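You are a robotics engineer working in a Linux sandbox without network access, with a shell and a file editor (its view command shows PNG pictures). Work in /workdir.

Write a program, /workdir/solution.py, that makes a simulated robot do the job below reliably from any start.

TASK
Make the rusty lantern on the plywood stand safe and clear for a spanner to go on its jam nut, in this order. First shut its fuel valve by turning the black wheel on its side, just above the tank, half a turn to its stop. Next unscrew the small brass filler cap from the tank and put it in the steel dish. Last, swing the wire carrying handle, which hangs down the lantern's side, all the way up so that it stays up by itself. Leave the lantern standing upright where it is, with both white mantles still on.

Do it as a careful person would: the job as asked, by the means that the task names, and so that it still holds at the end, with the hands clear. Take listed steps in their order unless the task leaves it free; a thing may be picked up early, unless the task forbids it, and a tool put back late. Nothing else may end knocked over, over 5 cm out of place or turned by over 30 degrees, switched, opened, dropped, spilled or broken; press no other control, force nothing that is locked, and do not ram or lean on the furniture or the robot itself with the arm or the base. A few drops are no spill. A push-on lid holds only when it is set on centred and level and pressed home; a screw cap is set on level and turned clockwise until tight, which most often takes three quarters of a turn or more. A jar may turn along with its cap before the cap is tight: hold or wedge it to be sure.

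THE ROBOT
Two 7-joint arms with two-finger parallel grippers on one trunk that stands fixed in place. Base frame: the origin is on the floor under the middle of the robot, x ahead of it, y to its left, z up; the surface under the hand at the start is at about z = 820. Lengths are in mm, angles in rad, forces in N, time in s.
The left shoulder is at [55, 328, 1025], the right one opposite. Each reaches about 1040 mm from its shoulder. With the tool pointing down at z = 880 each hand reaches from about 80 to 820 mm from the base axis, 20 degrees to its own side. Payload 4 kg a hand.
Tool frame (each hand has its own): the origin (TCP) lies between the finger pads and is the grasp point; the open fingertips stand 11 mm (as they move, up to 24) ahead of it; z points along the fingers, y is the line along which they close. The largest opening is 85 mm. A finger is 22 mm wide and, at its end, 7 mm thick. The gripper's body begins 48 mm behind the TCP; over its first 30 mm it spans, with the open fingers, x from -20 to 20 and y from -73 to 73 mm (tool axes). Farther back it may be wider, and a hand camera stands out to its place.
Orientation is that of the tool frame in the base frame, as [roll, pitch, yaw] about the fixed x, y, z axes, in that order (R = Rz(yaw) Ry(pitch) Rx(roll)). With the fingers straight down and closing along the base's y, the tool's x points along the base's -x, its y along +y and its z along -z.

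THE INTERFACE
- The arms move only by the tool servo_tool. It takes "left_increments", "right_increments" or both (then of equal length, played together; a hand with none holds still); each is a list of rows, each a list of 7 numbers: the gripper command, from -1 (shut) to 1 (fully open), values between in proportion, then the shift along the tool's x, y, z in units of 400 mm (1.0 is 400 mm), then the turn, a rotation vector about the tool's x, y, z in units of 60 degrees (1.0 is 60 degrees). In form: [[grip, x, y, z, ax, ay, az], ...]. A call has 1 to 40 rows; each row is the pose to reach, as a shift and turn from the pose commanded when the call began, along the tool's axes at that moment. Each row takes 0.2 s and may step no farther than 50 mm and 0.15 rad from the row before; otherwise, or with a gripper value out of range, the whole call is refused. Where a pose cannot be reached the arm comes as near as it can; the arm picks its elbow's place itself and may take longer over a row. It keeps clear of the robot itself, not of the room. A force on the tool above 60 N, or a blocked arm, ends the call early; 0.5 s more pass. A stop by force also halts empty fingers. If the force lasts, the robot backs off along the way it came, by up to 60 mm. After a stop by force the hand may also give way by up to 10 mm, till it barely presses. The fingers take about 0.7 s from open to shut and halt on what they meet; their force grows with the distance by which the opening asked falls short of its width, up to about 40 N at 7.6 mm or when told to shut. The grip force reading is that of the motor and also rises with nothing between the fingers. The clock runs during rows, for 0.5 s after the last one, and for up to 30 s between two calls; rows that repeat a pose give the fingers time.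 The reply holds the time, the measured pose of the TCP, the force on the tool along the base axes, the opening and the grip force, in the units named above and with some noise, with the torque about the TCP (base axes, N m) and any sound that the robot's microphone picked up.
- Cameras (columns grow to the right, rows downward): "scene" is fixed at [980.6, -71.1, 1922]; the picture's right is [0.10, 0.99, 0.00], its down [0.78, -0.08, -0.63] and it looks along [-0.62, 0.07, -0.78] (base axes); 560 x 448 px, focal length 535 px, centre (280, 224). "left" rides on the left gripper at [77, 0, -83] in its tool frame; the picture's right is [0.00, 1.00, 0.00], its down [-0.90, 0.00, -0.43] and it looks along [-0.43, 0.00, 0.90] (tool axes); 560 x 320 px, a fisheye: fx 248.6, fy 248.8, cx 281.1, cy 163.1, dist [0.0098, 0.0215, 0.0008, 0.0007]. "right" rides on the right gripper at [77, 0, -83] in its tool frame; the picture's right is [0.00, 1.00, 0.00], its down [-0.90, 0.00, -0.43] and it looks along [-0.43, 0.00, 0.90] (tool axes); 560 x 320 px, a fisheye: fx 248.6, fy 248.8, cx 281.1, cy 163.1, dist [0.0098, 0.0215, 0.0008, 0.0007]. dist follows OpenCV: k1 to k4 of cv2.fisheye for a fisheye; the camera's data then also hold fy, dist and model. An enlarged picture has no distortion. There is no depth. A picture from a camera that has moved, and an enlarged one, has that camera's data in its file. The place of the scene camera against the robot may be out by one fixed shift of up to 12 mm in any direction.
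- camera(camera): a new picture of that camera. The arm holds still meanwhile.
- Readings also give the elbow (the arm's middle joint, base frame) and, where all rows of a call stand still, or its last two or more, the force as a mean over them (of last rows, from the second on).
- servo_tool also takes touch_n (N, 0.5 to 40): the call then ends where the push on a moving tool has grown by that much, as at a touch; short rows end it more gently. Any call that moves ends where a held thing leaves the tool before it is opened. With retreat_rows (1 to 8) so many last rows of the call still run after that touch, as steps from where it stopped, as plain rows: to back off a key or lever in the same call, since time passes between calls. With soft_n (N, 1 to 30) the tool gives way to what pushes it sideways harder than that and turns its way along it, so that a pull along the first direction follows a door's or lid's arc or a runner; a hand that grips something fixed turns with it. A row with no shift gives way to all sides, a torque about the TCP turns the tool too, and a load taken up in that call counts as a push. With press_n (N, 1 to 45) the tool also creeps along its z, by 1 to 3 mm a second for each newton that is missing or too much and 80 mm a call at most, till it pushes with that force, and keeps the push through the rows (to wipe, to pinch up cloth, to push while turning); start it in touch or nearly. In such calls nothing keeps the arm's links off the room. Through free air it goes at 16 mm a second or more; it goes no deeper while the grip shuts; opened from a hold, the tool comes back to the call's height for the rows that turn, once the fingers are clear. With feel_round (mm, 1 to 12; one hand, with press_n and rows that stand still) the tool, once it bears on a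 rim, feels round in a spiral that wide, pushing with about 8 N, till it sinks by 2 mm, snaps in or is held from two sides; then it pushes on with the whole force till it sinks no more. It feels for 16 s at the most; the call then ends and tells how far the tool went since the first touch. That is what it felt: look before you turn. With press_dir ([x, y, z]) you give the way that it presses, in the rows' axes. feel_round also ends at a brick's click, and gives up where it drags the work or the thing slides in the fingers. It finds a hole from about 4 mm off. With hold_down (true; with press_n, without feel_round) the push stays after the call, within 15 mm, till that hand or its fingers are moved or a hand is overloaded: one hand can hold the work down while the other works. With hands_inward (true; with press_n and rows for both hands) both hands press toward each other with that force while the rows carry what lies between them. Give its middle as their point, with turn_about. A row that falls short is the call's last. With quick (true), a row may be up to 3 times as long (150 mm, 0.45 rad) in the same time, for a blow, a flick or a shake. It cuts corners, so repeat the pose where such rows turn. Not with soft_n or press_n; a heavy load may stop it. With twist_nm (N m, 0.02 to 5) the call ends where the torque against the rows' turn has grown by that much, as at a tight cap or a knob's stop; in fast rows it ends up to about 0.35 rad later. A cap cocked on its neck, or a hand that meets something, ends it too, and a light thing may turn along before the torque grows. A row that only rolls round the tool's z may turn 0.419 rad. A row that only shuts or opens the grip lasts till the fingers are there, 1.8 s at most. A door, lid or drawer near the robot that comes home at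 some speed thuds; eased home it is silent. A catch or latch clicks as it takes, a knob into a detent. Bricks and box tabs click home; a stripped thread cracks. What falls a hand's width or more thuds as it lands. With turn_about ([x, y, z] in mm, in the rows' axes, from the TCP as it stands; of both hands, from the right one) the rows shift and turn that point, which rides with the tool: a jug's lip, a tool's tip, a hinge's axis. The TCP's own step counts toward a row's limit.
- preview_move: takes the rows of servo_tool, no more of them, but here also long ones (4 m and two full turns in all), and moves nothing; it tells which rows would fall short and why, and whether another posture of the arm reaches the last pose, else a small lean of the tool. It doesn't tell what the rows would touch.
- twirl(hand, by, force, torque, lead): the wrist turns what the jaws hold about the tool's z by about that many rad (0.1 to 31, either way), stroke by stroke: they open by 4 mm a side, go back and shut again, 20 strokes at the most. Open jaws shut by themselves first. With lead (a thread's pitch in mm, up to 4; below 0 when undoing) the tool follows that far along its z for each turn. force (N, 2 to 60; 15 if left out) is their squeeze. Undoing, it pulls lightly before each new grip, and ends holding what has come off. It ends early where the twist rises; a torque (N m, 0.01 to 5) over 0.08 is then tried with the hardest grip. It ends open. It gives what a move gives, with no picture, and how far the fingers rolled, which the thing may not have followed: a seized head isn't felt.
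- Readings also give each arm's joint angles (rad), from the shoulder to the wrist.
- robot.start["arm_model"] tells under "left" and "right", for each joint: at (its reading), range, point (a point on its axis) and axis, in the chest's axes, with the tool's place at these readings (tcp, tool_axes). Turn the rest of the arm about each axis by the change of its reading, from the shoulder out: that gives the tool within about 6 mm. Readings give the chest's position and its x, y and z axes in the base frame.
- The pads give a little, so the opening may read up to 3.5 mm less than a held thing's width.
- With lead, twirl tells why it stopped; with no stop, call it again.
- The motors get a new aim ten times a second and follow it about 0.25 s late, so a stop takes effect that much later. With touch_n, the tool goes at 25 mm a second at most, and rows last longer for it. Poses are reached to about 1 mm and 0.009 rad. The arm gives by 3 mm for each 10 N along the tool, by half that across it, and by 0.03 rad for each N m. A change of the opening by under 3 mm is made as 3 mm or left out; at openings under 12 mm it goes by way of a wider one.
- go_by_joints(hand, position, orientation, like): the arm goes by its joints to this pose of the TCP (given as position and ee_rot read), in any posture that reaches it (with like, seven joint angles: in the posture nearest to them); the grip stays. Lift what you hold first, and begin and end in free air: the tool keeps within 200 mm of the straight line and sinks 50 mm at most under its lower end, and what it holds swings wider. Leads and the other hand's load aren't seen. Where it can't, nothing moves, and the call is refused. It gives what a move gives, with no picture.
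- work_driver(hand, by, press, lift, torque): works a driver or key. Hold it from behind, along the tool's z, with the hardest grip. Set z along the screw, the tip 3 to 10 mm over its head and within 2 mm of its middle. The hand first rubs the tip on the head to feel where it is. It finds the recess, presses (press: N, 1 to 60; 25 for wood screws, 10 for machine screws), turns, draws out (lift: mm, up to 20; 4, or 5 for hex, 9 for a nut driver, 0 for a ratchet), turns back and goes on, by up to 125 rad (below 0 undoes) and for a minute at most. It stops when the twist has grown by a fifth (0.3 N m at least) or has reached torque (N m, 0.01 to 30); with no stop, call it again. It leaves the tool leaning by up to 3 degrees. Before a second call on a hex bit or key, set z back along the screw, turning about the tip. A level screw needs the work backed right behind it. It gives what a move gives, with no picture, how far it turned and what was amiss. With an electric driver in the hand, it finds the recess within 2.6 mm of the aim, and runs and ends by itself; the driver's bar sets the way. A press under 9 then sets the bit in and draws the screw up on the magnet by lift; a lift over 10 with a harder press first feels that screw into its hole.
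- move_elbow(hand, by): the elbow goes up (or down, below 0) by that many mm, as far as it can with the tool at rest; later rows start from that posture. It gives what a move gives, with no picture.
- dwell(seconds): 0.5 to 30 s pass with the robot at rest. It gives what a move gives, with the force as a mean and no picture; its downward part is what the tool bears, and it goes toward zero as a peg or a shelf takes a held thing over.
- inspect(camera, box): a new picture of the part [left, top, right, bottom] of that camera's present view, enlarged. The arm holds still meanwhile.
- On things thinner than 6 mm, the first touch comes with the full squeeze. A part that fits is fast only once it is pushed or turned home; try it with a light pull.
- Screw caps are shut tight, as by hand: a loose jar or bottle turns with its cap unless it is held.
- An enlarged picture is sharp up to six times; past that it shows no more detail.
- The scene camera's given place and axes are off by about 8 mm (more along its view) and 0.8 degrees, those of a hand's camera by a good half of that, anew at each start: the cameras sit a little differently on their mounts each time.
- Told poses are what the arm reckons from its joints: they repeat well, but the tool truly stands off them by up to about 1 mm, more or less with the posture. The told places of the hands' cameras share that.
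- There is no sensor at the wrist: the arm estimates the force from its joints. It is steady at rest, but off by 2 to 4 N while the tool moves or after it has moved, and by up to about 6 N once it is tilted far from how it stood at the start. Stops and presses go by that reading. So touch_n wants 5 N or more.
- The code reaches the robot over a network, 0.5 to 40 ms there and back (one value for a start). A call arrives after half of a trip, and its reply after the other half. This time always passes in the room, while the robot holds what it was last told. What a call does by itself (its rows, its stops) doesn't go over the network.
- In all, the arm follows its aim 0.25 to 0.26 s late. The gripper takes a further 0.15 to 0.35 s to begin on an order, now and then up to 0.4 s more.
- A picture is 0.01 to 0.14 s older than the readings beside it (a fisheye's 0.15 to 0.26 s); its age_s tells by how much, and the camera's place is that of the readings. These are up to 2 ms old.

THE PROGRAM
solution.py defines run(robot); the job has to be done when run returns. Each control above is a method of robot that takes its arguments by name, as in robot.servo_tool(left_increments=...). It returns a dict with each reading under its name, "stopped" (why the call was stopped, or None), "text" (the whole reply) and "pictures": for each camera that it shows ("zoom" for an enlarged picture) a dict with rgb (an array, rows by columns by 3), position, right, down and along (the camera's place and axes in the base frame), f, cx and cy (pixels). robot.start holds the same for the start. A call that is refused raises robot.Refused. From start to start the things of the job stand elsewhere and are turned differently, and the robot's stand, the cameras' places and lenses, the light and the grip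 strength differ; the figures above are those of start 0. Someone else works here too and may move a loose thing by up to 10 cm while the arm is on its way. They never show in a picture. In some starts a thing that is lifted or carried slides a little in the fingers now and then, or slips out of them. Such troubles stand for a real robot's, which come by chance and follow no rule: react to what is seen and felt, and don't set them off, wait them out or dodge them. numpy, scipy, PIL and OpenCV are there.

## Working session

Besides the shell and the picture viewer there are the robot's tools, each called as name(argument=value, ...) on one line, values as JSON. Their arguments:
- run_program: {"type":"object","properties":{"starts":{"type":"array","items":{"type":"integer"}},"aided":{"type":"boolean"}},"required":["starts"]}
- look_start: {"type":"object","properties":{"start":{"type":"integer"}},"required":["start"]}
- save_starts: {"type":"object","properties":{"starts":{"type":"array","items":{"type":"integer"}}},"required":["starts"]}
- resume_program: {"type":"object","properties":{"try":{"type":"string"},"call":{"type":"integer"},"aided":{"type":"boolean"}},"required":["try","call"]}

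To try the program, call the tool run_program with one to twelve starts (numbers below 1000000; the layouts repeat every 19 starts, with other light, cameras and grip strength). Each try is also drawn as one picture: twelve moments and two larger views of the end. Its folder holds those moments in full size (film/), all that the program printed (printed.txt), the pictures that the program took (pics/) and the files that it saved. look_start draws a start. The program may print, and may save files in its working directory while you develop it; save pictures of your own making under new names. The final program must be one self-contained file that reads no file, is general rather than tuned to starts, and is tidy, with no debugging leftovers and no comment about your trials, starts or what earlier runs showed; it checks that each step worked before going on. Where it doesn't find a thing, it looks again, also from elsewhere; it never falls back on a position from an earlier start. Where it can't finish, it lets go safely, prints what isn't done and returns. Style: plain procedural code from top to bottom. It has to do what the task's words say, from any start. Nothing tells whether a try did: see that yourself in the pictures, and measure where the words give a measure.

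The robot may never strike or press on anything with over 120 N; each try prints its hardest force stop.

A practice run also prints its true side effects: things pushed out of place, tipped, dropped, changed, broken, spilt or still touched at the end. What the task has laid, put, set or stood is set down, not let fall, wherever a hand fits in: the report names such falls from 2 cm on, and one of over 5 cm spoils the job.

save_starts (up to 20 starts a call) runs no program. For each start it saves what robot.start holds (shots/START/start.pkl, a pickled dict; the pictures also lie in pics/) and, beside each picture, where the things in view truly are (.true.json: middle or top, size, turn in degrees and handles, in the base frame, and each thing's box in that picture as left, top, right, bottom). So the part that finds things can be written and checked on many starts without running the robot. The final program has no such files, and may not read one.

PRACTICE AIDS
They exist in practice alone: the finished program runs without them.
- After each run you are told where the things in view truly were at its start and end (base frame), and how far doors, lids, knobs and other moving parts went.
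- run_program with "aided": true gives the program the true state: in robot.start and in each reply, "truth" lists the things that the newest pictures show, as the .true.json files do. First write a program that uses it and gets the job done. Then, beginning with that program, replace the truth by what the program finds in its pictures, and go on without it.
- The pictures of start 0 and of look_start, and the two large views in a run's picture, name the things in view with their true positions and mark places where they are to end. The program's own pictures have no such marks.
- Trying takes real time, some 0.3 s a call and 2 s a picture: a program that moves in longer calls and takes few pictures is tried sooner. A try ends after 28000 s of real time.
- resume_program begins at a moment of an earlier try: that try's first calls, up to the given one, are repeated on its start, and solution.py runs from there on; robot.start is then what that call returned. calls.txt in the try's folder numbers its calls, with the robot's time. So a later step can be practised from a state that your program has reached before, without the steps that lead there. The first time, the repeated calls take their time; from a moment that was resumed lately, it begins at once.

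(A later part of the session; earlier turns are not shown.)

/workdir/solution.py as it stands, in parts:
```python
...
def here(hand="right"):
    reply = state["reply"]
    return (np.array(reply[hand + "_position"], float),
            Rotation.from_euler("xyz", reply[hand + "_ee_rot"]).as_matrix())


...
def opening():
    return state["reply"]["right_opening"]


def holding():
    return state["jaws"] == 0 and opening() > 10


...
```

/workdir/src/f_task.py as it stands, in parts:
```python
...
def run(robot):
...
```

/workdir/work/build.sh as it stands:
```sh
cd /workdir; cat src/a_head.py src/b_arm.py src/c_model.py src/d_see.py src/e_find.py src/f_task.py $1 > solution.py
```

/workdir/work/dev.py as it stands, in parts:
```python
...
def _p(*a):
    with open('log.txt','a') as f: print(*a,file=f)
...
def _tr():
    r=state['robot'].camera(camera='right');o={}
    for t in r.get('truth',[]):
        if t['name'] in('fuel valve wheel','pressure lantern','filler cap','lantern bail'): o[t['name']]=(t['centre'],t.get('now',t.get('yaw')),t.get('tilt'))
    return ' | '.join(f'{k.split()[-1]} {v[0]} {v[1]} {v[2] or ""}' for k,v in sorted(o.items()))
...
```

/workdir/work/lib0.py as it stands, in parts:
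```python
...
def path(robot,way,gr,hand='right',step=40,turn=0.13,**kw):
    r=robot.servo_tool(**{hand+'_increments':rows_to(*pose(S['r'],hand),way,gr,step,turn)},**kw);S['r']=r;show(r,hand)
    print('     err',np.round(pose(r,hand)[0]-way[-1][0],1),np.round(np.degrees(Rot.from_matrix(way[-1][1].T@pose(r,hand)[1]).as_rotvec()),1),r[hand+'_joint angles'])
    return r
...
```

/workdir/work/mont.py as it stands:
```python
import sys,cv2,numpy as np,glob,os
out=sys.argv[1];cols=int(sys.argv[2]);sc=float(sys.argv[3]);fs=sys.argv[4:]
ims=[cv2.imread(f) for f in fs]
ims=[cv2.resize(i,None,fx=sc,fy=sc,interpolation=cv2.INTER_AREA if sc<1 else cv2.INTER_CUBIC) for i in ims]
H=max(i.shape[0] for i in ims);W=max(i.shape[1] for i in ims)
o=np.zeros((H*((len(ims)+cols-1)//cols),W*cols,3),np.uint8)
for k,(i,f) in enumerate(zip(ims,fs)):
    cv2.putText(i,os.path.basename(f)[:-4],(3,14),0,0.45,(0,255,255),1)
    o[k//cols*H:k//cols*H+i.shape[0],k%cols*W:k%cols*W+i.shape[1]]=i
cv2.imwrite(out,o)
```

run_program(starts=[2000,2001,2002,2003,2004,2005,2006,2007,2008,2009])

```text
start 2000: the program ran to its end; ended at 322 s after 170 calls; force stops 0; side effects: none; picture: runs/029_start2000/film.png
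truly, at the start (base frame, mm): fuel valve wheel middle [704.0, 74.0, 989.0], turned to 180.0 degrees (shut 0.0, open 180.0); pressure lantern middle [690.0, 150.0, 1052.0], turned -90.0 degrees; parts dish top [348.0, -373.0, 834.0], turned 94.0 degrees; lantern bail middle [720.0, 108.0, 1003.0], turned to -0.0 degrees (shut 0.0, open 160.0); steel parts dish middle [348.0, -373.0, 841.0], turned 94.0 degrees; filler cap middle [613.0, 147.0, 968.0], turned -90.0 degrees; lantern mantle middle [701.0, 174.0, 1089.0], turned -90.0 degrees; looped generator tube middle [680.0, 146.0, 1069.0], turned -90.0 degrees; pump plunger middle [580.0, -250.0, 830.0], slid to 0.0 (shut 0.0, open 90.0); right mantle holder middle [701.0, 129.0, 1112.0], turned to -0.0 degrees (shut 0.0, open 8.0); lantern mantle middle [701.0, 131.0, 1088.0], turned -90.0 degrees; brass hand pump middle [580.0, -180.0, 830.0], turned 90.0 degrees; lighter trigger middle [624.0, -259.0, 829.0], slid to -0.0 (shut 0.0, open 9.0); wire brush middle [500.0, -570.0, 840.0], turned -82.0 degrees; long gas lighter middle [636.0, -283.0, 829.0], turned -90.0 degrees; hard foam pad middle [730.0, 372.0, 840.0], turned -90.0 degrees
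truly, at the end (base frame, mm): fuel valve wheel middle [704.0, 74.0, 989.0], turned to 0.6 degrees (shut 0.0, open 180.0); pressure lantern middle [690.0, 151.0, 1052.0], turned -90.0 degrees; parts dish top [348.0, -373.0, 834.0], turned 94.0 degrees; lantern bail middle [698.0, 151.0, 1251.0], turned to 159.5 degrees (shut 0.0, open 160.0); right mantle holder middle [701.0, 130.0, 1112.0], turned to 0.0 degrees (shut 0.0, open 8.0); left mantle holder middle [701.0, 173.0, 1112.0], turned to 0.0 degrees (shut 0.0, open 8.0); lantern mantle middle [701.0, 131.0, 1088.0], turned -90.0 degrees; looped generator tube middle [680.0, 147.0, 1069.0], turned -90.0 degrees; lantern mantle middle [701.0, 175.0, 1089.0], turned -90.0 degrees
truly, parts that move: fuel valve wheel turns from 0 (shut) to 180 (open) degrees: 180 at the start, 0.6 to 180 on the way, 0.6 at the end; lantern bail turns from 0 (shut) to 160 (open) degrees: -0 at the start, -0 to 159.5 on the way, 159.5 at the end; pump plunger slides from 0 (shut) to 90 (open) mm: 0 at the start, 0 to 0 on the way, 0 at the end; right mantle holder turns from 0 (shut) to 8 (open) degrees: -0 at the start, -0 to -0 on the way, 0 at the end; lighter trigger slides from 0 (shut) to 9 (open) mm: -0 at the start, -0 to -0 on the way, -0 at the end; generator jam nut turns from 0 (shut) to 1440 (open) degrees: 0 at the start, 0 to 0 on the way, 0 at the end; left mantle holder turns from 0 (shut) to 8 (open) degrees: 0 at the start, 0 to 0 on the way, 0 at the end; cable tie tail turns from 0 (shut) to -80 (open) degrees: -0 at the start, -0 to -0 on the way, -0 at the end
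The valve is shut, the cap lies in the dish and the handle stands up.

start 2001: the program ran to its end; ended at 322 s after 173 calls; force stops 0; side effects: none; picture: runs/029_start2001/film.png
truly, at the start (base frame, mm): fuel valve wheel middle [604.0, 124.0, 989.0], turned to 180.0 degrees (shut 0.0, open 180.0); pressure lantern middle [590.0, 200.0, 1052.0], turned -90.0 degrees; parts dish top [243.0, -79.0, 834.0], turned 46.0 degrees; lantern bail middle [620.0, 158.0, 1003.0], turned to -0.0 degrees (shut 0.0, open 160.0); filler cap middle [513.0, 197.0, 968.0], turned -90.0 degrees; lantern mantle middle [601.0, 224.0, 1089.0], turned -90.0 degrees; looped generator tube middle [580.0, 196.0, 1069.0], turned -90.0 degrees; lantern mantle middle [601.0, 181.0, 1088.0], turned -90.0 degrees; generator jam nut middle [592.0, 194.0, 1023.0], turned to 0.0 degrees (shut 0.0, open 1440.0); pump plunger middle [480.0, -200.0, 830.0], slid to 0.0 (shut 0.0, open 90.0); lighter trigger middle [524.0, -209.0, 829.0], slid to -0.0 (shut 0.0, open 9.0); wire brush middle [400.0, -520.0, 840.0], turned -82.0 degrees; long gas lighter middle [536.0, -233.0, 829.0], turned -90.0 degrees; brass hand pump middle [480.0, -130.0, 830.0], turned 90.0 degrees; plywood work stand middle [600.0, 181.0, 852.0], turned -84.0 degrees; hard foam pad middle [630.0, 422.0, 840.0], turned -90.0 degrees
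truly, at the end (base frame, mm): fuel valve wheel middle [607.0, 126.0, 989.0], turned to 0.0 degrees (shut 0.0, open 180.0); pressure lantern middle [593.0, 203.0, 1052.0], turned -90.0 degrees; parts dish top [243.0, -79.0, 834.0], turned 46.0 degrees; lantern bail middle [601.0, 203.0, 1251.0], turned to 159.4 degrees (shut 0.0, open 160.0); right mantle holder middle [604.0, 182.0, 1112.0], turned to 0.0 degrees (shut 0.0, open 8.0); left mantle holder middle [604.0, 225.0, 1112.0], turned to 0.0 degrees (shut 0.0, open 8.0); lantern mantle middle [604.0, 183.0, 1088.0], turned -90.0 degrees; looped generator tube middle [583.0, 199.0, 1069.0], turned -90.0 degrees; lantern mantle middle [604.0, 227.0, 1089.0], turned -90.0 degrees; generator jam nut middle [595.0, 196.0, 1023.0], turned to 0.0 degrees (shut 0.0, open 1440.0)
truly, parts that move: fuel valve wheel turns from 0 (shut) to 180 (open) degrees: 180 at the start, -0 to 180 on the way, 0 at the end; lantern bail turns from 0 (shut) to 160 (open) degrees: -0 at the start, -0 to 159.4 on the way, 159.4 at the end; generator jam nut turns from 0 (shut) to 1440 (open) degrees: 0 at the start, 0 to 0 on the way, 0 at the end; pump plunger slides from 0 (shut) to 90 (open) mm: 0 at the start, 0 to 0 on the way, 0 at the end; lighter trigger slides from 0 (shut) to 9 (open) mm: -0 at the start, -0 to -0 on the way, -0 at the end; right mantle holder turns from 0 (shut) to 8 (open) degrees: -0 at the start, -0 to -0 on the way, 0 at the end; left mantle holder turns from 0 (shut) to 8 (open) degrees: 0 at the start, 0 to 0 on the way, 0 at the end; cable tie tail turns from 0 (shut) to -80 (open) degrees: -0 at the start, -0 to -0 on the way, -0 at the end
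The valve is shut, the cap lies in the dish and the handle stands up.

start 2002: the program ran to its end; ended at 344 s after 189 calls; force stops 0; side effects: none; picture: runs/029_start2002/film.png
truly, at the start (base frame, mm): fuel valve wheel middle [654.0, 74.0, 989.0], turned to 180.0 degrees (shut 0.0, open 180.0); pressure lantern middle [640.0, 150.0, 1052.0], turned -90.0 degrees; parts dish top [321.0, -47.0, 834.0], turned 90.0 degrees; lantern bail middle [670.0, 108.0, 1003.0], turned to -0.0 degrees (shut 0.0, open 160.0); filler cap middle [563.0, 147.0, 968.0], turned -90.0 degrees; lantern mantle middle [651.0, 174.0, 1089.0], turned -90.0 degrees; looped generator tube middle [630.0, 146.0, 1069.0], turned -90.0 degrees; right mantle holder middle [651.0, 129.0, 1112.0], turned to -0.0 degrees (shut 0.0, open 8.0); generator jam nut middle [642.0, 144.0, 1023.0], turned to 0.0 degrees (shut 0.0, open 1440.0); lantern mantle middle [651.0, 131.0, 1088.0], turned -90.0 degrees; pump plunger middle [530.0, -250.0, 830.0], slid to 0.0 (shut 0.0, open 90.0); lighter trigger middle [574.0, -259.0, 829.0], slid to -0.0 (shut 0.0, open 9.0); brass hand pump middle [530.0, -180.0, 830.0], turned 90.0 degrees; long gas lighter middle [586.0, -283.0, 829.0], turned -90.0 degrees; wire brush middle [450.0, -570.0, 840.0], turned -82.0 degrees; hard foam pad middle [680.0, 372.0, 840.0], turned -90.0 degrees
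truly, at the end (base frame, mm): fuel valve wheel middle [658.0, 74.0, 989.0], turned to 0.0 degrees (shut 0.0, open 180.0); pressure lantern middle [642.0, 150.0, 1052.0], turned -89.0 degrees; parts dish top [321.0, -47.0, 834.0], turned 90.0 degrees; lantern bail middle [651.0, 149.0, 1251.0], turned to 159.0 degrees (shut 0.0, open 160.0); right mantle holder middle [654.0, 129.0, 1112.0], turned to 0.0 degrees (shut 0.0, open 8.0); left mantle holder middle [653.0, 172.0, 1112.0], turned to 0.0 degrees (shut 0.0, open 8.0); lantern mantle middle [654.0, 131.0, 1088.0], turned -89.0 degrees; looped generator tube middle [632.0, 145.0, 1069.0], turned -89.0 degrees; lantern mantle middle [653.0, 174.0, 1089.0], turned -89.0 degrees
truly, parts that move: fuel valve wheel turns from 0 (shut) to 180 (open) degrees: 180 at the start, -0 to 180 on the way, 0 at the end; lantern bail turns from 0 (shut) to 160 (open) degrees: -0 at the start, -0 to 159 on the way, 159 at the end; right mantle holder turns from 0 (shut) to 8 (open) degrees: -0 at the start, -0 to -0 on the way, 0 at the end; generator jam nut turns from 0 (shut) to 1440 (open) degrees: 0 at the start, 0 to 0 on the way, 0 at the end; pump plunger slides from 0 (shut) to 90 (open) mm: 0 at the start, 0 to 0 on the way, 0 at the end; lighter trigger slides from 0 (shut) to 9 (open) mm: -0 at the start, -0 to -0 on the way, -0 at the end; left mantle holder turns from 0 (shut) to 8 (open) degrees: 0 at the start, 0 to 0 on the way, 0 at the end; cable tie tail turns from 0 (shut) to -80 (open) degrees: -0 at the start, -0 to -0 on the way, -0 at the end
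The valve is shut, the cap lies in the dish and the handle stands up.

start 2003: the program ran to its end; ended at 355 s after 197 calls; force stops 0; side effects: none; picture: runs/029_start2003/film.png
truly, at the start (base frame, mm): fuel valve wheel middle [654.0, 124.0, 989.0], turned to 180.0 degrees (shut 0.0, open 180.0); pressure lantern middle [640.0, 200.0, 1052.0], turned -90.0 degrees; parts dish top [357.0, -257.0, 834.0], turned -119.0 degrees; lantern bail middle [670.0, 158.0, 1003.0], turned to -0.0 degrees (shut 0.0, open 160.0); filler cap middle [563.0, 197.0, 968.0], turned -90.0 degrees; lantern mantle middle [651.0, 224.0, 1089.0], turned -90.0 degrees; looped generator tube middle [630.0, 196.0, 1069.0], turned -90.0 degrees; steel parts dish middle [357.0, -257.0, 841.0], turned -119.0 degrees; lantern mantle middle [651.0, 181.0, 1088.0], turned -90.0 degrees; generator jam nut middle [642.0, 194.0, 1023.0], turned to 0.0 degrees (shut 0.0, open 1440.0); pump plunger middle [530.0, -200.0, 830.0], slid to 0.0 (shut 0.0, open 90.0); wire brush middle [450.0, -520.0, 840.0], turned -82.0 degrees; lighter trigger middle [574.0, -209.0, 829.0], slid to -0.0 (shut 0.0, open 9.0); brass hand pump middle [530.0, -130.0, 830.0], turned 90.0 degrees; long gas lighter middle [586.0, -233.0, 829.0], turned -90.0 degrees; plywood work stand middle [650.0, 181.0, 852.0], turned -84.0 degrees
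truly, at the end (base frame, mm): fuel valve wheel middle [655.0, 125.0, 989.0], turned to 0.0 degrees (shut 0.0, open 180.0); pressure lantern middle [641.0, 202.0, 1052.0], turned -90.0 degrees; parts dish top [357.0, -257.0, 834.0], turned -119.0 degrees; lantern bail middle [649.0, 202.0, 1251.0], turned to 159.4 degrees (shut 0.0, open 160.0); right mantle holder middle [652.0, 181.0, 1112.0], turned to 0.0 degrees (shut 0.0, open 8.0); left mantle holder middle [653.0, 224.0, 1112.0], turned to 0.0 degrees (shut 0.0, open 8.0); lantern mantle middle [652.0, 182.0, 1088.0], turned -90.0 degrees; looped generator tube middle [631.0, 198.0, 1069.0], turned -90.0 degrees; lantern mantle middle [652.0, 226.0, 1089.0], turned -90.0 degrees; generator jam nut middle [643.0, 195.0, 1023.0], turned to 0.0 degrees (shut 0.0, open 1440.0)
truly, parts that move: fuel valve wheel turns from 0 (shut) to 180 (open) degrees: 180 at the start, -0 to 180 on the way, 0 at the end; lantern bail turns from 0 (shut) to 160 (open) degrees: -0 at the start, -0 to 159.4 on the way, 159.4 at the end; generator jam nut turns from 0 (shut) to 1440 (open) degrees: 0 at the start, 0 to 0 on the way, 0 at the end; pump plunger slides from 0 (shut) to 90 (open) mm: 0 at the start, 0 to 0 on the way, 0 at the end; lighter trigger slides from 0 (shut) to 9 (open) mm: -0 at the start, -0 to -0 on the way, -0 at the end; left mantle holder turns from 0 (shut) to 8 (open) degrees: 0 at the start, 0 to 0 on the way, 0 at the end; right mantle holder turns from 0 (shut) to 8 (open) degrees: -0 at the start, -0 to -0 on the way, 0 at the end; cable tie tail turns from 0 (shut) to -80 (open) degrees: -0 at the start, -0 to -0 on the way, -0 at the end
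The valve is shut, the cap lies in the dish and the handle stands up.

start 2004: the program ran to its end; ended at 320 s after 171 calls; force stops 0; side effects: none; picture: runs/029_start2004/film.png
truly, at the start (base frame, mm): fuel valve wheel middle [654.0, 124.0, 989.0], turned to 180.0 degrees (shut 0.0, open 180.0); pressure lantern middle [640.0, 200.0, 1052.0], turned -90.0 degrees; parts dish top [323.0, -84.0, 834.0], turned -144.0 degrees; lantern bail middle [670.0, 158.0, 1003.0], turned to -0.0 degrees (shut 0.0, open 160.0); filler cap middle [563.0, 197.0, 968.0], turned -90.0 degrees; lantern mantle middle [651.0, 224.0, 1089.0], turned -90.0 degrees; looped generator tube middle [630.0, 196.0, 1069.0], turned -90.0 degrees; right mantle holder middle [651.0, 179.0, 1112.0], turned to -0.0 degrees (shut 0.0, open 8.0); lantern mantle middle [651.0, 181.0, 1088.0], turned -90.0 degrees; generator jam nut middle [642.0, 194.0, 1023.0], turned to 0.0 degrees (shut 0.0, open 1440.0); pump plunger middle [530.0, -200.0, 830.0], slid to 0.0 (shut 0.0, open 90.0); wire brush middle [450.0, -520.0, 840.0], turned -82.0 degrees; lighter trigger middle [574.0, -209.0, 829.0], slid to -0.0 (shut 0.0, open 9.0); steel parts dish middle [323.0, -84.0, 841.0], turned -144.0 degrees; brass hand pump middle [530.0, -130.0, 830.0], turned 90.0 degrees; long gas lighter middle [586.0, -233.0, 829.0], turned -90.0 degrees
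truly, at the end (base frame, mm): fuel valve wheel middle [654.0, 125.0, 989.0], turned to 0.0 degrees (shut 0.0, open 180.0); pressure lantern middle [639.0, 201.0, 1052.0], turned -89.0 degrees; parts dish top [323.0, -84.0, 834.0], turned -144.0 degrees; lantern bail middle [647.0, 202.0, 1251.0], turned to 159.5 degrees (shut 0.0, open 160.0); right mantle holder middle [651.0, 181.0, 1112.0], turned to 0.0 degrees (shut 0.0, open 8.0); left mantle holder middle [650.0, 224.0, 1112.0], turned to 0.0 degrees (shut 0.0, open 8.0); lantern mantle middle [650.0, 182.0, 1088.0], turned -89.0 degrees; looped generator tube middle [629.0, 197.0, 1069.0], turned -89.0 degrees; lantern mantle middle [650.0, 225.0, 1089.0], turned -89.0 degrees; generator jam nut middle [641.0, 195.0, 1023.0], turned to 0.0 degrees (shut 0.0, open 1440.0)
truly, parts that move: fuel valve wheel turns from 0 (shut) to 180 (open) degrees: 180 at the start, -0 to 180 on the way, 0 at the end; lantern bail turns from 0 (shut) to 160 (open) degrees: -0 at the start, -0 to 159.5 on the way, 159.5 at the end; right mantle holder turns from 0 (shut) to 8 (open) degrees: -0 at the start, -0 to -0 on the way, 0 at the end; generator jam nut turns from 0 (shut) to 1440 (open) degrees: 0 at the start, 0 to 0 on the way, 0 at the end; pump plunger slides from 0 (shut) to 90 (open) mm: 0 at the start, 0 to 0 on the way, 0 at the end; lighter trigger slides from 0 (shut) to 9 (open) mm: -0 at the start, -0 to -0 on the way, -0 at the end; left mantle holder turns from 0 (shut) to 8 (open) degrees: 0 at the start, 0 to 0 on the way, 0 at the end; cable tie tail turns from 0 (shut) to -80 (open) degrees: -0 at the start, -0 to -0 on the way, -0 at the end
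The valve is shut, the cap lies in the dish and the handle stands up.

start 2005: the program ran to its end; ended at 356 s after 199 calls; force stops 0; side effects: none; picture: runs/029_start2005/film.png
truly, at the start (base frame, mm): fuel valve wheel middle [654.0, 74.0, 989.0], turned to 180.0 degrees (shut 0.0, open 180.0); pressure lantern middle [640.0, 150.0, 1052.0], turned -90.0 degrees; parts dish top [329.0, -245.0, 834.0], turned 68.0 degrees; lantern bail middle [670.0, 108.0, 1003.0], turned to -0.0 degrees (shut 0.0, open 160.0); filler cap middle [563.0, 147.0, 968.0], turned -90.0 degrees; steel parts dish middle [329.0, -245.0, 841.0], turned 68.0 degrees; lantern mantle middle [651.0, 174.0, 1089.0], turned -90.0 degrees; looped generator tube middle [630.0, 146.0, 1069.0], turned -90.0 degrees; right mantle holder middle [651.0, 129.0, 1112.0], turned to -0.0 degrees (shut 0.0, open 8.0); generator jam nut middle [642.0, 144.0, 1023.0], turned to 0.0 degrees (shut 0.0, open 1440.0); lantern mantle middle [651.0, 131.0, 1088.0], turned -90.0 degrees; pump plunger middle [530.0, -250.0, 830.0], slid to 0.0 (shut 0.0, open 90.0); lighter trigger middle [574.0, -259.0, 829.0], slid to -0.0 (shut 0.0, open 9.0); brass hand pump middle [530.0, -180.0, 830.0], turned 90.0 degrees; long gas lighter middle [586.0, -283.0, 829.0], turned -90.0 degrees; wire brush middle [450.0, -570.0, 840.0], turned -82.0 degrees
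truly, at the end (base frame, mm): fuel valve wheel middle [657.0, 76.0, 989.0], turned to 0.0 degrees (shut 0.0, open 180.0); pressure lantern middle [644.0, 152.0, 1052.0], turned -91.0 degrees; parts dish top [329.0, -245.0, 834.0], turned 68.0 degrees; lantern bail middle [652.0, 153.0, 1251.0], turned to 159.6 degrees (shut 0.0, open 160.0); right mantle holder middle [655.0, 131.0, 1112.0], turned to 0.0 degrees (shut 0.0, open 8.0); left mantle holder middle [656.0, 174.0, 1112.0], turned to 0.0 degrees (shut 0.0, open 8.0); lantern mantle middle [655.0, 133.0, 1088.0], turned -91.0 degrees; looped generator tube middle [634.0, 148.0, 1069.0], turned -91.0 degrees; lantern mantle middle [656.0, 176.0, 1089.0], turned -91.0 degrees
truly, parts that move: fuel valve wheel turns from 0 (shut) to 180 (open) degrees: 180 at the start, -0 to 180 on the way, 0 at the end; lantern bail turns from 0 (shut) to 160 (open) degrees: -0 at the start, -0 to 159.6 on the way, 159.6 at the end; right mantle holder turns from 0 (shut) to 8 (open) degrees: -0 at the start, -0 to -0 on the way, 0 at the end; generator jam nut turns from 0 (shut) to 1440 (open) degrees: 0 at the start, 0 to 0 on the way, 0 at the end; pump plunger slides from 0 (shut) to 90 (open) mm: 0 at the start, 0 to 0 on the way, 0 at the end; lighter trigger slides from 0 (shut) to 9 (open) mm: -0 at the start, -0 to -0 on the way, -0 at the end; left mantle holder turns from 0 (shut) to 8 (open) degrees: 0 at the start, 0 to 0 on the way, 0 at the end; cable tie tail turns from 0 (shut) to -80 (open) degrees: -0 at the start, -0 to -0 on the way, -0 at the end
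The valve is shut, the cap lies in the dish and the handle stands up.

start 2006: the program ran to its end; ended at 327 s after 174 calls; force stops 0; side effects: none; picture: runs/029_start2006/film.png
truly, at the start (base frame, mm): fuel valve wheel middle [704.0, 124.0, 989.0], turned to 180.0 degrees (shut 0.0, open 180.0); pressure lantern middle [690.0, 200.0, 1052.0], turned -90.0 degrees; parts dish top [424.0, -256.0, 834.0], turned -177.0 degrees; lantern bail middle [720.0, 158.0, 1003.0], turned to -0.0 degrees (shut 0.0, open 160.0); steel parts dish middle [424.0, -256.0, 841.0], turned -177.0 degrees; filler cap middle [613.0, 197.0, 968.0], turned -90.0 degrees; left mantle holder middle [701.0, 222.0, 1112.0], turned to 0.0 degrees (shut 0.0, open 8.0); looped generator tube middle [680.0, 196.0, 1069.0], turned -90.0 degrees; lantern mantle middle [701.0, 224.0, 1089.0], turned -90.0 degrees; right mantle holder middle [701.0, 179.0, 1112.0], turned to -0.0 degrees (shut 0.0, open 8.0); lantern mantle middle [701.0, 181.0, 1088.0], turned -90.0 degrees; generator jam nut middle [692.0, 194.0, 1023.0], turned to 0.0 degrees (shut 0.0, open 1440.0); wire brush middle [500.0, -520.0, 840.0], turned -82.0 degrees; pump plunger middle [580.0, -200.0, 830.0], slid to 0.0 (shut 0.0, open 90.0); lighter trigger middle [624.0, -209.0, 829.0], slid to -0.0 (shut 0.0, open 9.0); brass hand pump middle [580.0, -130.0, 830.0], turned 90.0 degrees
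truly, at the end (base frame, mm): fuel valve wheel middle [708.0, 127.0, 989.0], turned to 0.0 degrees (shut 0.0, open 180.0); pressure lantern middle [690.0, 202.0, 1052.0], turned -87.0 degrees; parts dish top [424.0, -256.0, 834.0], turned -177.0 degrees; lantern bail middle [698.0, 203.0, 1251.0], turned to 159.7 degrees (shut 0.0, open 160.0); right mantle holder middle [702.0, 182.0, 1112.0], turned to 0.0 degrees (shut 0.0, open 8.0); left mantle holder middle [700.0, 225.0, 1112.0], turned to 0.0 degrees (shut 0.0, open 8.0); lantern mantle middle [702.0, 183.0, 1088.0], turned -87.0 degrees; looped generator tube middle [680.0, 198.0, 1069.0], turned -87.0 degrees; lantern mantle middle [700.0, 227.0, 1089.0], turned -87.0 degrees
truly, parts that move: fuel valve wheel turns from 0 (shut) to 180 (open) degrees: 180 at the start, -0 to 180 on the way, 0 at the end; lantern bail turns from 0 (shut) to 160 (open) degrees: -0 at the start, -0 to 159.7 on the way, 159.7 at the end; left mantle holder turns from 0 (shut) to 8 (open) degrees: 0 at the start, 0 to 0 on the way, 0 at the end; right mantle holder turns from 0 (shut) to 8 (open) degrees: -0 at the start, -0 to -0 on the way, 0 at the end; generator jam nut turns from 0 (shut) to 1440 (open) degrees: 0 at the start, 0 to 0 on the way, 0 at the end; pump plunger slides from 0 (shut) to 90 (open) mm: 0 at the start, 0 to 0 on the way, 0 at the end; lighter trigger slides from 0 (shut) to 9 (open) mm: -0 at the start, -0 to -0 on the way, -0 at the end; cable tie tail turns from 0 (shut) to -80 (open) degrees: -0 at the start, -0 to -0 on the way, -0 at the end
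The valve is shut, the cap lies in the dish and the handle stands up.

start 2007: the program ran to its end; ended at 321 s after 171 calls; force stops 0; side effects: none; picture: runs/029_start2007/film.png
truly, at the start (base frame, mm): fuel valve wheel middle [654.0, 74.0, 989.0], turned to 180.0 degrees (shut 0.0, open 180.0); pressure lantern middle [640.0, 150.0, 1052.0], turned -90.0 degrees; parts dish top [374.0, -196.0, 834.0], turned 120.0 degrees; lantern bail middle [670.0, 108.0, 1003.0], turned to -0.0 degrees (shut 0.0, open 160.0); filler cap middle [563.0, 147.0, 968.0], turned -90.0 degrees; lantern mantle middle [651.0, 174.0, 1089.0], turned -90.0 degrees; steel parts dish middle [374.0, -196.0, 841.0], turned 120.0 degrees; looped generator tube middle [630.0, 146.0, 1069.0], turned -90.0 degrees; right mantle holder middle [651.0, 129.0, 1112.0], turned to -0.0 degrees (shut 0.0, open 8.0); generator jam nut middle [642.0, 144.0, 1023.0], turned to 0.0 degrees (shut 0.0, open 1440.0); lantern mantle middle [651.0, 131.0, 1088.0], turned -90.0 degrees; pump plunger middle [530.0, -250.0, 830.0], slid to 0.0 (shut 0.0, open 90.0); lighter trigger middle [574.0, -259.0, 829.0], slid to -0.0 (shut 0.0, open 9.0); brass hand pump middle [530.0, -180.0, 830.0], turned 90.0 degrees; long gas lighter middle [586.0, -283.0, 829.0], turned -90.0 degrees; wire brush middle [450.0, -570.0, 840.0], turned -82.0 degrees
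truly, at the end (base frame, mm): fuel valve wheel middle [651.0, 75.0, 989.0], turned to 0.0 degrees (shut 0.0, open 180.0); pressure lantern middle [637.0, 151.0, 1052.0], turned -90.0 degrees; parts dish top [374.0, -196.0, 834.0], turned 120.0 degrees; lantern bail middle [645.0, 152.0, 1251.0], turned to 159.8 degrees (shut 0.0, open 160.0); right mantle holder middle [648.0, 131.0, 1112.0], turned to 0.0 degrees (shut 0.0, open 8.0); left mantle holder middle [648.0, 174.0, 1112.0], turned to 0.0 degrees (shut 0.0, open 8.0); lantern mantle middle [648.0, 132.0, 1088.0], turned -90.0 degrees; looped generator tube middle [627.0, 147.0, 1069.0], turned -90.0 degrees; lantern mantle middle [648.0, 175.0, 1089.0], turned -90.0 degrees
truly, parts that move: fuel valve wheel turns from 0 (shut) to 180 (open) degrees: 180 at the start, -0 to 180 on the way, 0 at the end; lantern bail turns from 0 (shut) to 160 (open) degrees: -0 at the start, -0 to 159.8 on the way, 159.8 at the end; right mantle holder turns from 0 (shut) to 8 (open) degrees: -0 at the start, -0 to -0 on the way, 0 at the end; generator jam nut turns from 0 (shut) to 1440 (open) degrees: 0 at the start, 0 to 0 on the way, 0 at the end; pump plunger slides from 0 (shut) to 90 (open) mm: 0 at the start, 0 to 0 on the way, 0 at the end; lighter trigger slides from 0 (shut) to 9 (open) mm: -0 at the start, -0 to -0 on the way, -0 at the end; left mantle holder turns from 0 (shut) to 8 (open) degrees: 0 at the start, 0 to 0 on the way, 0 at the end; cable tie tail turns from 0 (shut) to -80 (open) degrees: -0 at the start, -0 to -0 on the way, -0 at the end
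The valve is shut, the cap lies in the dish and the handle stands up.

start 2008: the program ran to its end; ended at 328 s after 170 calls; force stops 0; side effects: none; picture: runs/029_start2008/film.png
truly, at the start (base frame, mm): fuel valve wheel middle [704.0, 124.0, 989.0], turned to 180.0 degrees (shut 0.0, open 180.0); pressure lantern middle [690.0, 200.0, 1052.0], turned -90.0 degrees; parts dish top [376.0, -143.0, 834.0], turned 93.0 degrees; lantern bail middle [720.0, 158.0, 1003.0], turned to -0.0 degrees (shut 0.0, open 160.0); filler cap middle [613.0, 197.0, 968.0], turned -90.0 degrees; looped generator tube middle [680.0, 196.0, 1069.0], turned -90.0 degrees; lantern mantle middle [701.0, 224.0, 1089.0], turned -90.0 degrees; steel parts dish middle [376.0, -143.0, 841.0], turned 93.0 degrees; right mantle holder middle [701.0, 179.0, 1112.0], turned to -0.0 degrees (shut 0.0, open 8.0); lantern mantle middle [701.0, 181.0, 1088.0], turned -90.0 degrees; generator jam nut middle [692.0, 194.0, 1023.0], turned to 0.0 degrees (shut 0.0, open 1440.0); wire brush middle [500.0, -520.0, 840.0], turned -82.0 degrees; pump plunger middle [580.0, -200.0, 830.0], slid to 0.0 (shut 0.0, open 90.0); lighter trigger middle [624.0, -209.0, 829.0], slid to -0.0 (shut 0.0, open 9.0); brass hand pump middle [580.0, -130.0, 830.0], turned 90.0 degrees; long gas lighter middle [636.0, -233.0, 829.0], turned -90.0 degrees
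truly, at the end (base frame, mm): fuel valve wheel middle [705.0, 126.0, 989.0], turned to 0.0 degrees (shut 0.0, open 180.0); pressure lantern middle [692.0, 203.0, 1052.0], turned -91.0 degrees; parts dish top [376.0, -143.0, 834.0], turned 93.0 degrees; lantern bail middle [700.0, 204.0, 1251.0], turned to 159.8 degrees (shut 0.0, open 160.0); right mantle holder middle [703.0, 182.0, 1112.0], turned to 0.0 degrees (shut 0.0, open 8.0); left mantle holder middle [704.0, 225.0, 1112.0], turned to 0.0 degrees (shut 0.0, open 8.0); lantern mantle middle [703.0, 183.0, 1088.0], turned -91.0 degrees; looped generator tube middle [682.0, 199.0, 1069.0], turned -91.0 degrees; lantern mantle middle [703.0, 227.0, 1089.0], turned -91.0 degrees
truly, parts that move: fuel valve wheel turns from 0 (shut) to 180 (open) degrees: 180 at the start, -0 to 180 on the way, 0 at the end; lantern bail turns from 0 (shut) to 160 (open) degrees: -0 at the start, -0 to 159.8 on the way, 159.8 at the end; right mantle holder turns from 0 (shut) to 8 (open) degrees: -0 at the start, -0 to -0 on the way, 0 at the end; generator jam nut turns from 0 (shut) to 1440 (open) degrees: 0 at the start, 0 to 0 on the way, 0 at the end; pump plunger slides from 0 (shut) to 90 (open) mm: 0 at the start, 0 to 0 on the way, 0 at the end; lighter trigger slides from 0 (shut) to 9 (open) mm: -0 at the start, -0 to -0 on the way, -0 at the end; left mantle holder turns from 0 (shut) to 8 (open) degrees: 0 at the start, 0 to 0 on the way, 0 at the end; cable tie tail turns from 0 (shut) to -80 (open) degrees: -0 at the start, -0 to -0 on the way, -0 at the end
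The valve is shut, the cap lies in the dish and the handle stands up.

start 2009: the program ran to its end; ended at 319 s after 172 calls; force stops 0; side effects: none; picture: runs/029_start2009/film.png
truly, at the start (base frame, mm): fuel valve wheel middle [704.0, 74.0, 989.0], turned to 180.0 degrees (shut 0.0, open 180.0); pressure lantern middle [690.0, 150.0, 1052.0], turned -90.0 degrees; parts dish top [421.0, -86.0, 834.0], turned -116.0 degrees; lantern bail middle [720.0, 108.0, 1003.0], turned to -0.0 degrees (shut 0.0, open 160.0); filler cap middle [613.0, 147.0, 968.0], turned -90.0 degrees; lantern mantle middle [701.0, 174.0, 1089.0], turned -90.0 degrees; looped generator tube middle [680.0, 146.0, 1069.0], turned -90.0 degrees; pump plunger middle [580.0, -250.0, 830.0], slid to 0.0 (shut 0.0, open 90.0); right mantle holder middle [701.0, 129.0, 1112.0], turned to -0.0 degrees (shut 0.0, open 8.0); lantern mantle middle [701.0, 131.0, 1088.0], turned -90.0 degrees; steel parts dish middle [421.0, -86.0, 841.0], turned -116.0 degrees; brass hand pump middle [580.0, -180.0, 830.0], turned 90.0 degrees; lighter trigger middle [624.0, -259.0, 829.0], slid to -0.0 (shut 0.0, open 9.0); wire brush middle [500.0, -570.0, 840.0], turned -82.0 degrees; long gas lighter middle [636.0, -283.0, 829.0], turned -90.0 degrees; hard foam pad middle [730.0, 372.0, 840.0], turned -90.0 degrees
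truly, at the end (base frame, mm): fuel valve wheel middle [705.0, 76.0, 989.0], turned to 0.0 degrees (shut 0.0, open 180.0); pressure lantern middle [692.0, 153.0, 1052.0], turned -90.0 degrees; parts dish top [421.0, -86.0, 834.0], turned -116.0 degrees; lantern bail middle [700.0, 153.0, 1251.0], turned to 159.4 degrees (shut 0.0, open 160.0); right mantle holder middle [703.0, 132.0, 1112.0], turned to 0.0 degrees (shut 0.0, open 8.0); left mantle holder middle [703.0, 175.0, 1112.0], turned to 0.0 degrees (shut 0.0, open 8.0); lantern mantle middle [702.0, 133.0, 1088.0], turned -90.0 degrees; looped generator tube middle [682.0, 149.0, 1069.0], turned -90.0 degrees; lantern mantle middle [703.0, 177.0, 1089.0], turned -90.0 degrees
truly, parts that move: fuel valve wheel turns from 0 (shut) to 180 (open) degrees: 180 at the start, -0 to 180 on the way, 0 at the end; lantern bail turns from 0 (shut) to 160 (open) degrees: -0 at the start, -0 to 159.4 on the way, 159.4 at the end; pump plunger slides from 0 (shut) to 90 (open) mm: 0 at the start, 0 to 0 on the way, 0 at the end; right mantle holder turns from 0 (shut) to 8 (open) degrees: -0 at the start, -0 to -0 on the way, 0 at the end; lighter trigger slides from 0 (shut) to 9 (open) mm: -0 at the start, -0 to -0 on the way, -0 at the end; generator jam nut turns from 0 (shut) to 1440 (open) degrees: 0 at the start, 0 to 0 on the way, 0 at the end; left mantle holder turns from 0 (shut) to 8 (open) degrees: 0 at the start, 0 to 0 on the way, 0 at the end; cable tie tail turns from 0 (shut) to -80 (open) degrees: -0 at the start, -0 to -0 on the way, -0 at the end
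The valve is shut, the cap lies in the dish and the handle stands up.
```

```bash
cd /workdir; python3 - <<'EOF'
from PIL import Image, ImageDraw
import glob
W=Image.new('RGB',(5*340,2*340))
for k,s in enumerate(range(2000,2010)):
    f=sorted(glob.glob(f'runs/029_start{s}/film/*.png'))[-1]
    im=Image.open(f).convert('RGB'); w,h=im.size
    im=im.crop((int(w*.16),int(h*.28),int(w*.16)+int(h*.72)+int(w*.12),h)).resize((340,290))
    W.paste(im,(k%5*340,k//5*340)); ImageDraw.Draw(W).text((k%5*340+4,k//5*340+295),str(s),fill='yellow')
W.save('/tmp/m.png')
EOF
for s in 2002 2003 2005 2004; do echo $s; awk '{printf "%s:%s ", int($2), substr($4,1,2)}' runs/029_start$s/calls.txt | sed 's/:se//g' | tr ' ' '\n' | grep -E "go|in" | tr '\n' ' '; echo; done; head -3 runs/029_start2003/calls.txt
```

```text
2002
10:in 29:go 30:in 38:in 45:in 55:in 59:in 85:in 88:in 103:in 107:in 127:go 128:in 134:in 140:in 160:in 253:in 255:in 300:go 301:in 309:in 339:in 342:in 
2003
10:in 29:go 30:in 39:in 46:in 56:in 60:in 85:in 89:in 110:go 111:in 117:in 124:in 142:in 234:in 237:in 312:go 313:in 320:in 350:in 353:in 
2005
9:in 27:go 28:in 37:in 44:in 54:in 58:in 84:in 88:in 107:go 108:in 114:in 121:in 140:in 233:in 235:in 311:go 312:in 320:in 351:in 354:in 
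2004
10:in 28:go 29:in 38:in 45:in 56:in 60:in 85:in 89:in 109:go 110:in 116:in 122:in 141:in 234:in 237:in 277:go 278:in 285:in 315:in 318:in 
1 2.7 s servo_tool
2 4.8 s servo_tool
3 5.8 s dwell
```

View /tmp/m.png

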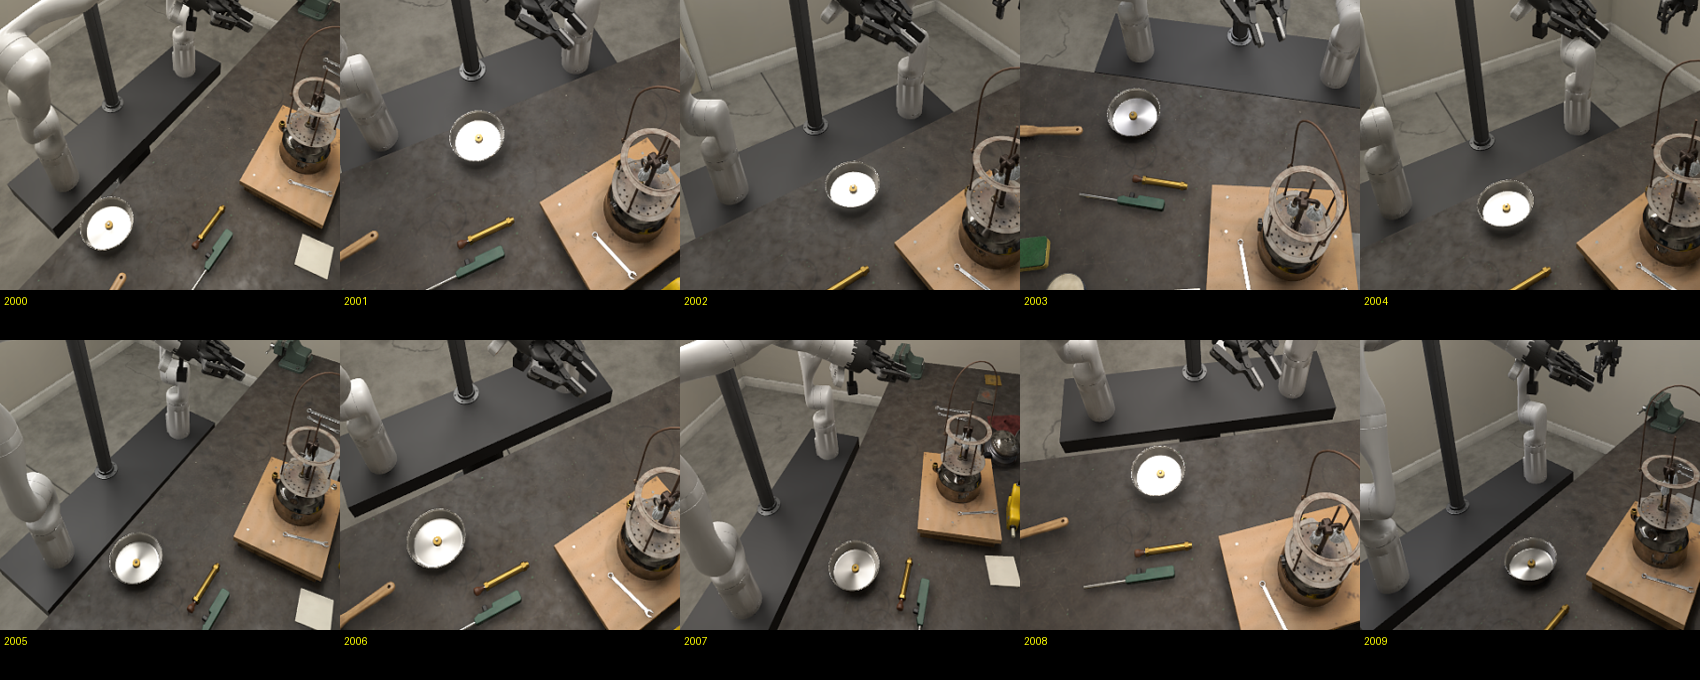

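```bash
cd /workdir; for s in 2003 2005; do awk '$2>236 && $2<313 {printf "%s:%s:%s ", $1,$2, substr($4,1,2)}' runs/029_start$s/calls.txt; echo; ls runs/029_start$s/pics | grep right.png | tr '\n' ' '; echo; done
python3 - <<'EOF'
import glob,json,subprocess,os
fs=[]
for s in (2003,2005):
    a=sorted(glob.glob(f'/workdir/runs/029_start{s}/pics/*_right.png'))
    z=sorted(glob.glob(f'/workdir/runs/029_start{s}/pics/*_zoom.png'))
    n=lambda f:int(os.path.basename(f)[:3])
    lo,hi=n(z[-5]),n(z[-4])
    sel=[f for f in a if lo<n(f)<hi-1]
    print(s,[n(f) for f in sel]); fs+=sel[:9]
subprocess.run(['python3','/workdir/work/mont.py','/tmp/m.png','3','0.8']+fs)
EOF
```

```text
123:236.1:se 124:237.2:dw 125:237.2:ca 126:237.2:in 127:240.3:se 128:244.9:se 129:245.9:dw 130:246.0:ca 131:248.2:se 132:249.2:dw 133:249.2:ca 134:250.6:se 135:253.2:se 136:255.5:se 137:257.4:se 138:259.0:se 139:260.0:dw 140:260.0:ca 141:261.9:se 142:262.9:dw 143:262.9:ca 144:265.6:se 145:266.6:dw 146:266.6:ca 147:268.2:se 148:270.1:se 149:274.3:se 150:275.0:se 151:276.5:se 152:278.6:se 153:280.3:se 154:281.3:dw 155:281.3:ca 156:283.6:se 157:284.6:dw 158:284.6:ca 159:285.4:se 160:289.9:se 161:291.2:se 162:293.7:se 163:295.2:se 164:296.2:dw 165:296.2:ca 166:297.6:dw 167:297.6:ca 168:298.8:se 169:300.3:se 170:312.8:go 
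000_right.png 005_right.png 007_right.png 016_right.png 022_right.png 027_right.png 032_right.png 035_right.png 052_right.png 055_right.png 063_right.png 068_right.png 074_right.png 087_right.png 145_right.png 150_right.png 155_right.png 159_right.png 166_right.png 170_right.png 173_right.png 183_right.png 186_right.png 194_right.png 196_right.png 202_right.png 206_right.png 223_right.png 227_right.png 
128:239.0:se 129:243.1:se 130:244.1:dw 131:244.2:ca 132:246.5:se 133:247.5:dw 134:247.5:ca 135:249.0:se 136:250.5:se 137:251.2:se 138:253.4:se 139:255.1:se 140:256.8:se 141:257.8:dw 142:257.8:ca 143:259.7:se 144:260.7:dw 145:260.7:ca 146:263.3:se 147:264.3:dw 148:264.3:ca 149:265.9:se 150:267.6:se 151:271.9:se 152:272.7:se 153:274.2:se 154:276.3:se 155:278.4:se 156:279.4:dw 157:279.4:ca 158:281.7:se 159:282.7:dw 160:282.8:ca 161:283.5:se 162:288.9:se 163:290.3:se 164:292.8:se 165:294.3:se 166:295.3:dw 167:295.3:ca 168:296.7:dw 169:296.8:ca 170:298.0:se 171:299.5:se 172:311.3:go 173:312.3:dw 174:312.3:ca 175:312.4:in 
000_right.png 005_right.png 007_right.png 016_right.png 022_right.png 027_right.png 032_right.png 035_right.png 052_right.png 055_right.png 063_right.png 068_right.png 074_right.png 088_right.png 148_right.png 152_right.png 157_right.png 161_right.png 169_right.png 173_right.png 176_right.png 186_right.png 189_right.png 197_right.png 199_right.png 205_right.png 209_right.png 226_right.png 230_right.png 
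2003 [155, 159, 166, 170, 173, 183, 186, 194, 196]
2005 [157, 161, 169, 173, 176, 186, 189, 197, 199]
```

View /tmp/m.png

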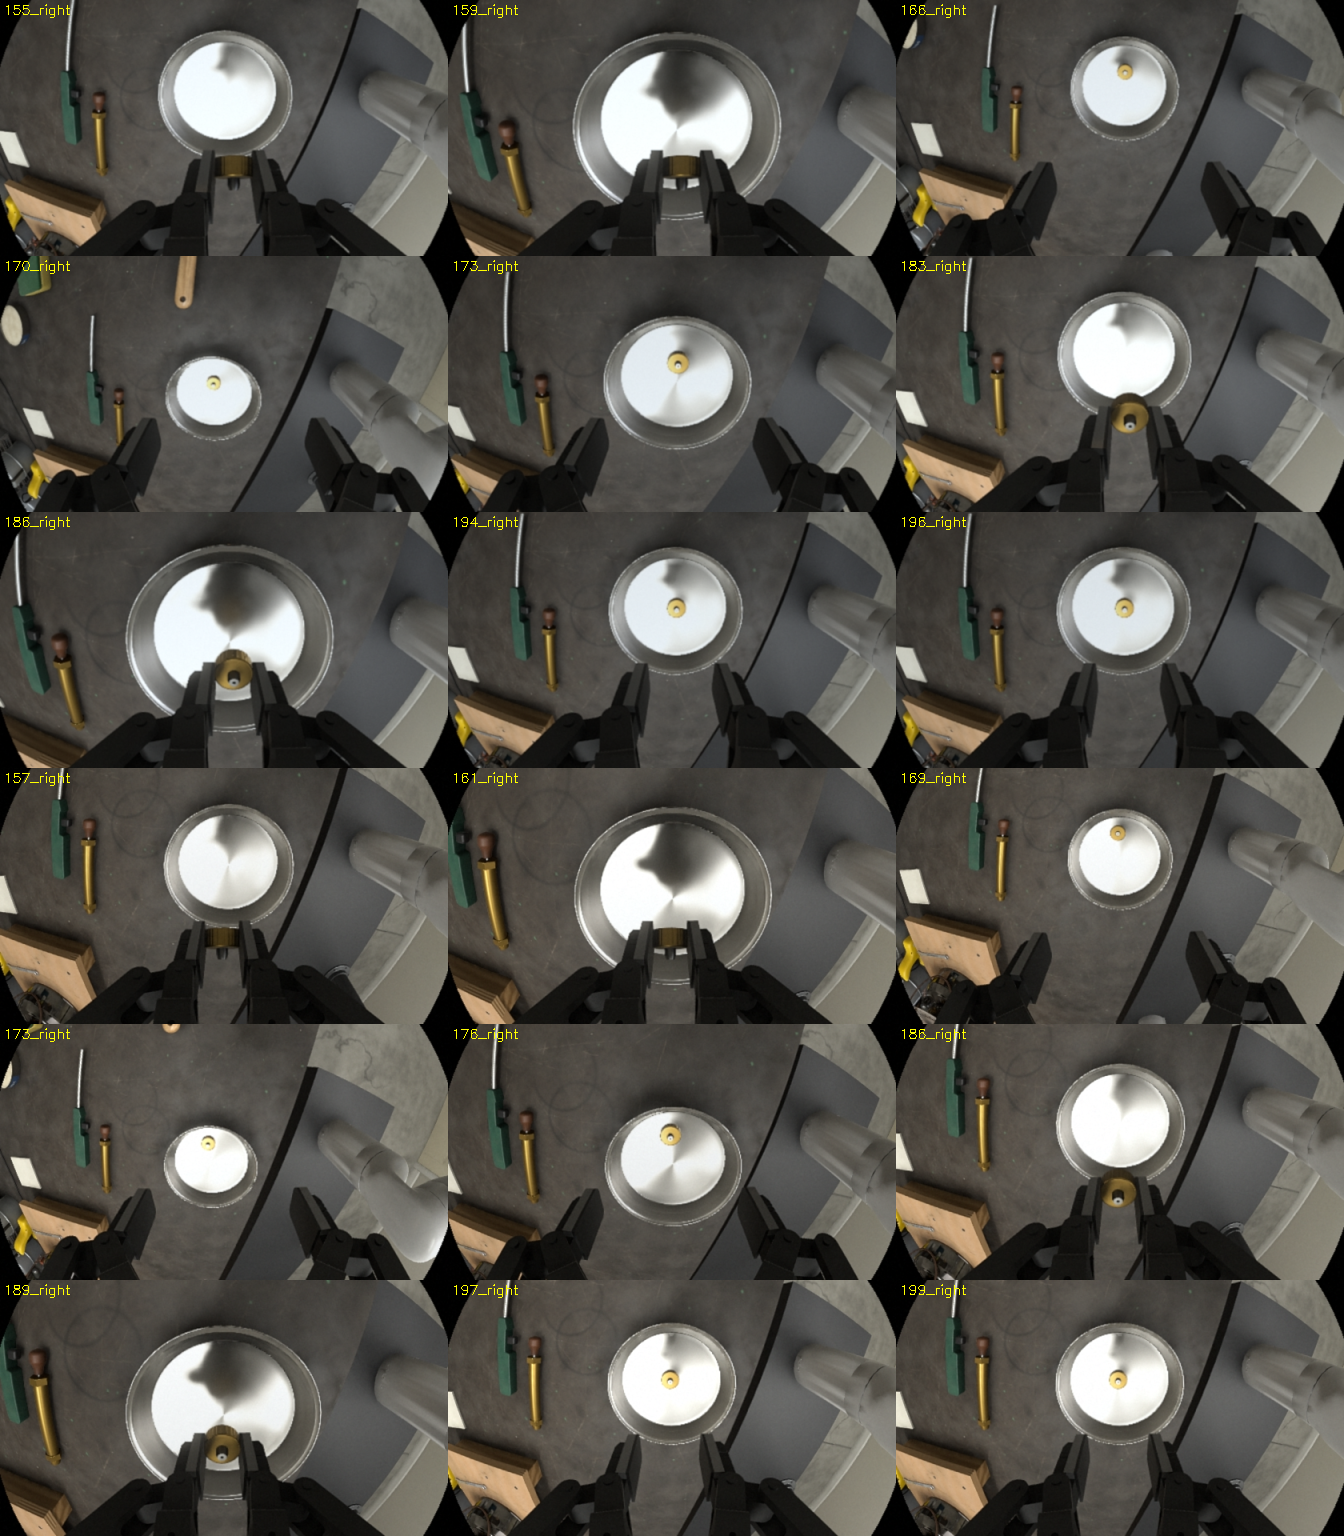

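```bash
cd /workdir; cp solution.py work/final_v1.py; cat work/dev.py > /tmp/d.py; cat >> /tmp/d.py <<'EOF'
_act2=act
def act(tool,**k):
    h=holding()
    r=_act2(tool,**k)
    if h and r['time_s']>225 and tool!='dwell':
        _p('   .',r['time_s'],tool,len(k.get('right_increments',[])),here()[0],opening(),r['right_grip_force'],r['right_ft_force'],(r['stopped'] or '')[:70],_tr()[:45])
    return r
EOF
sh work/build.sh /tmp/d.py
```

```text
(no output)
```

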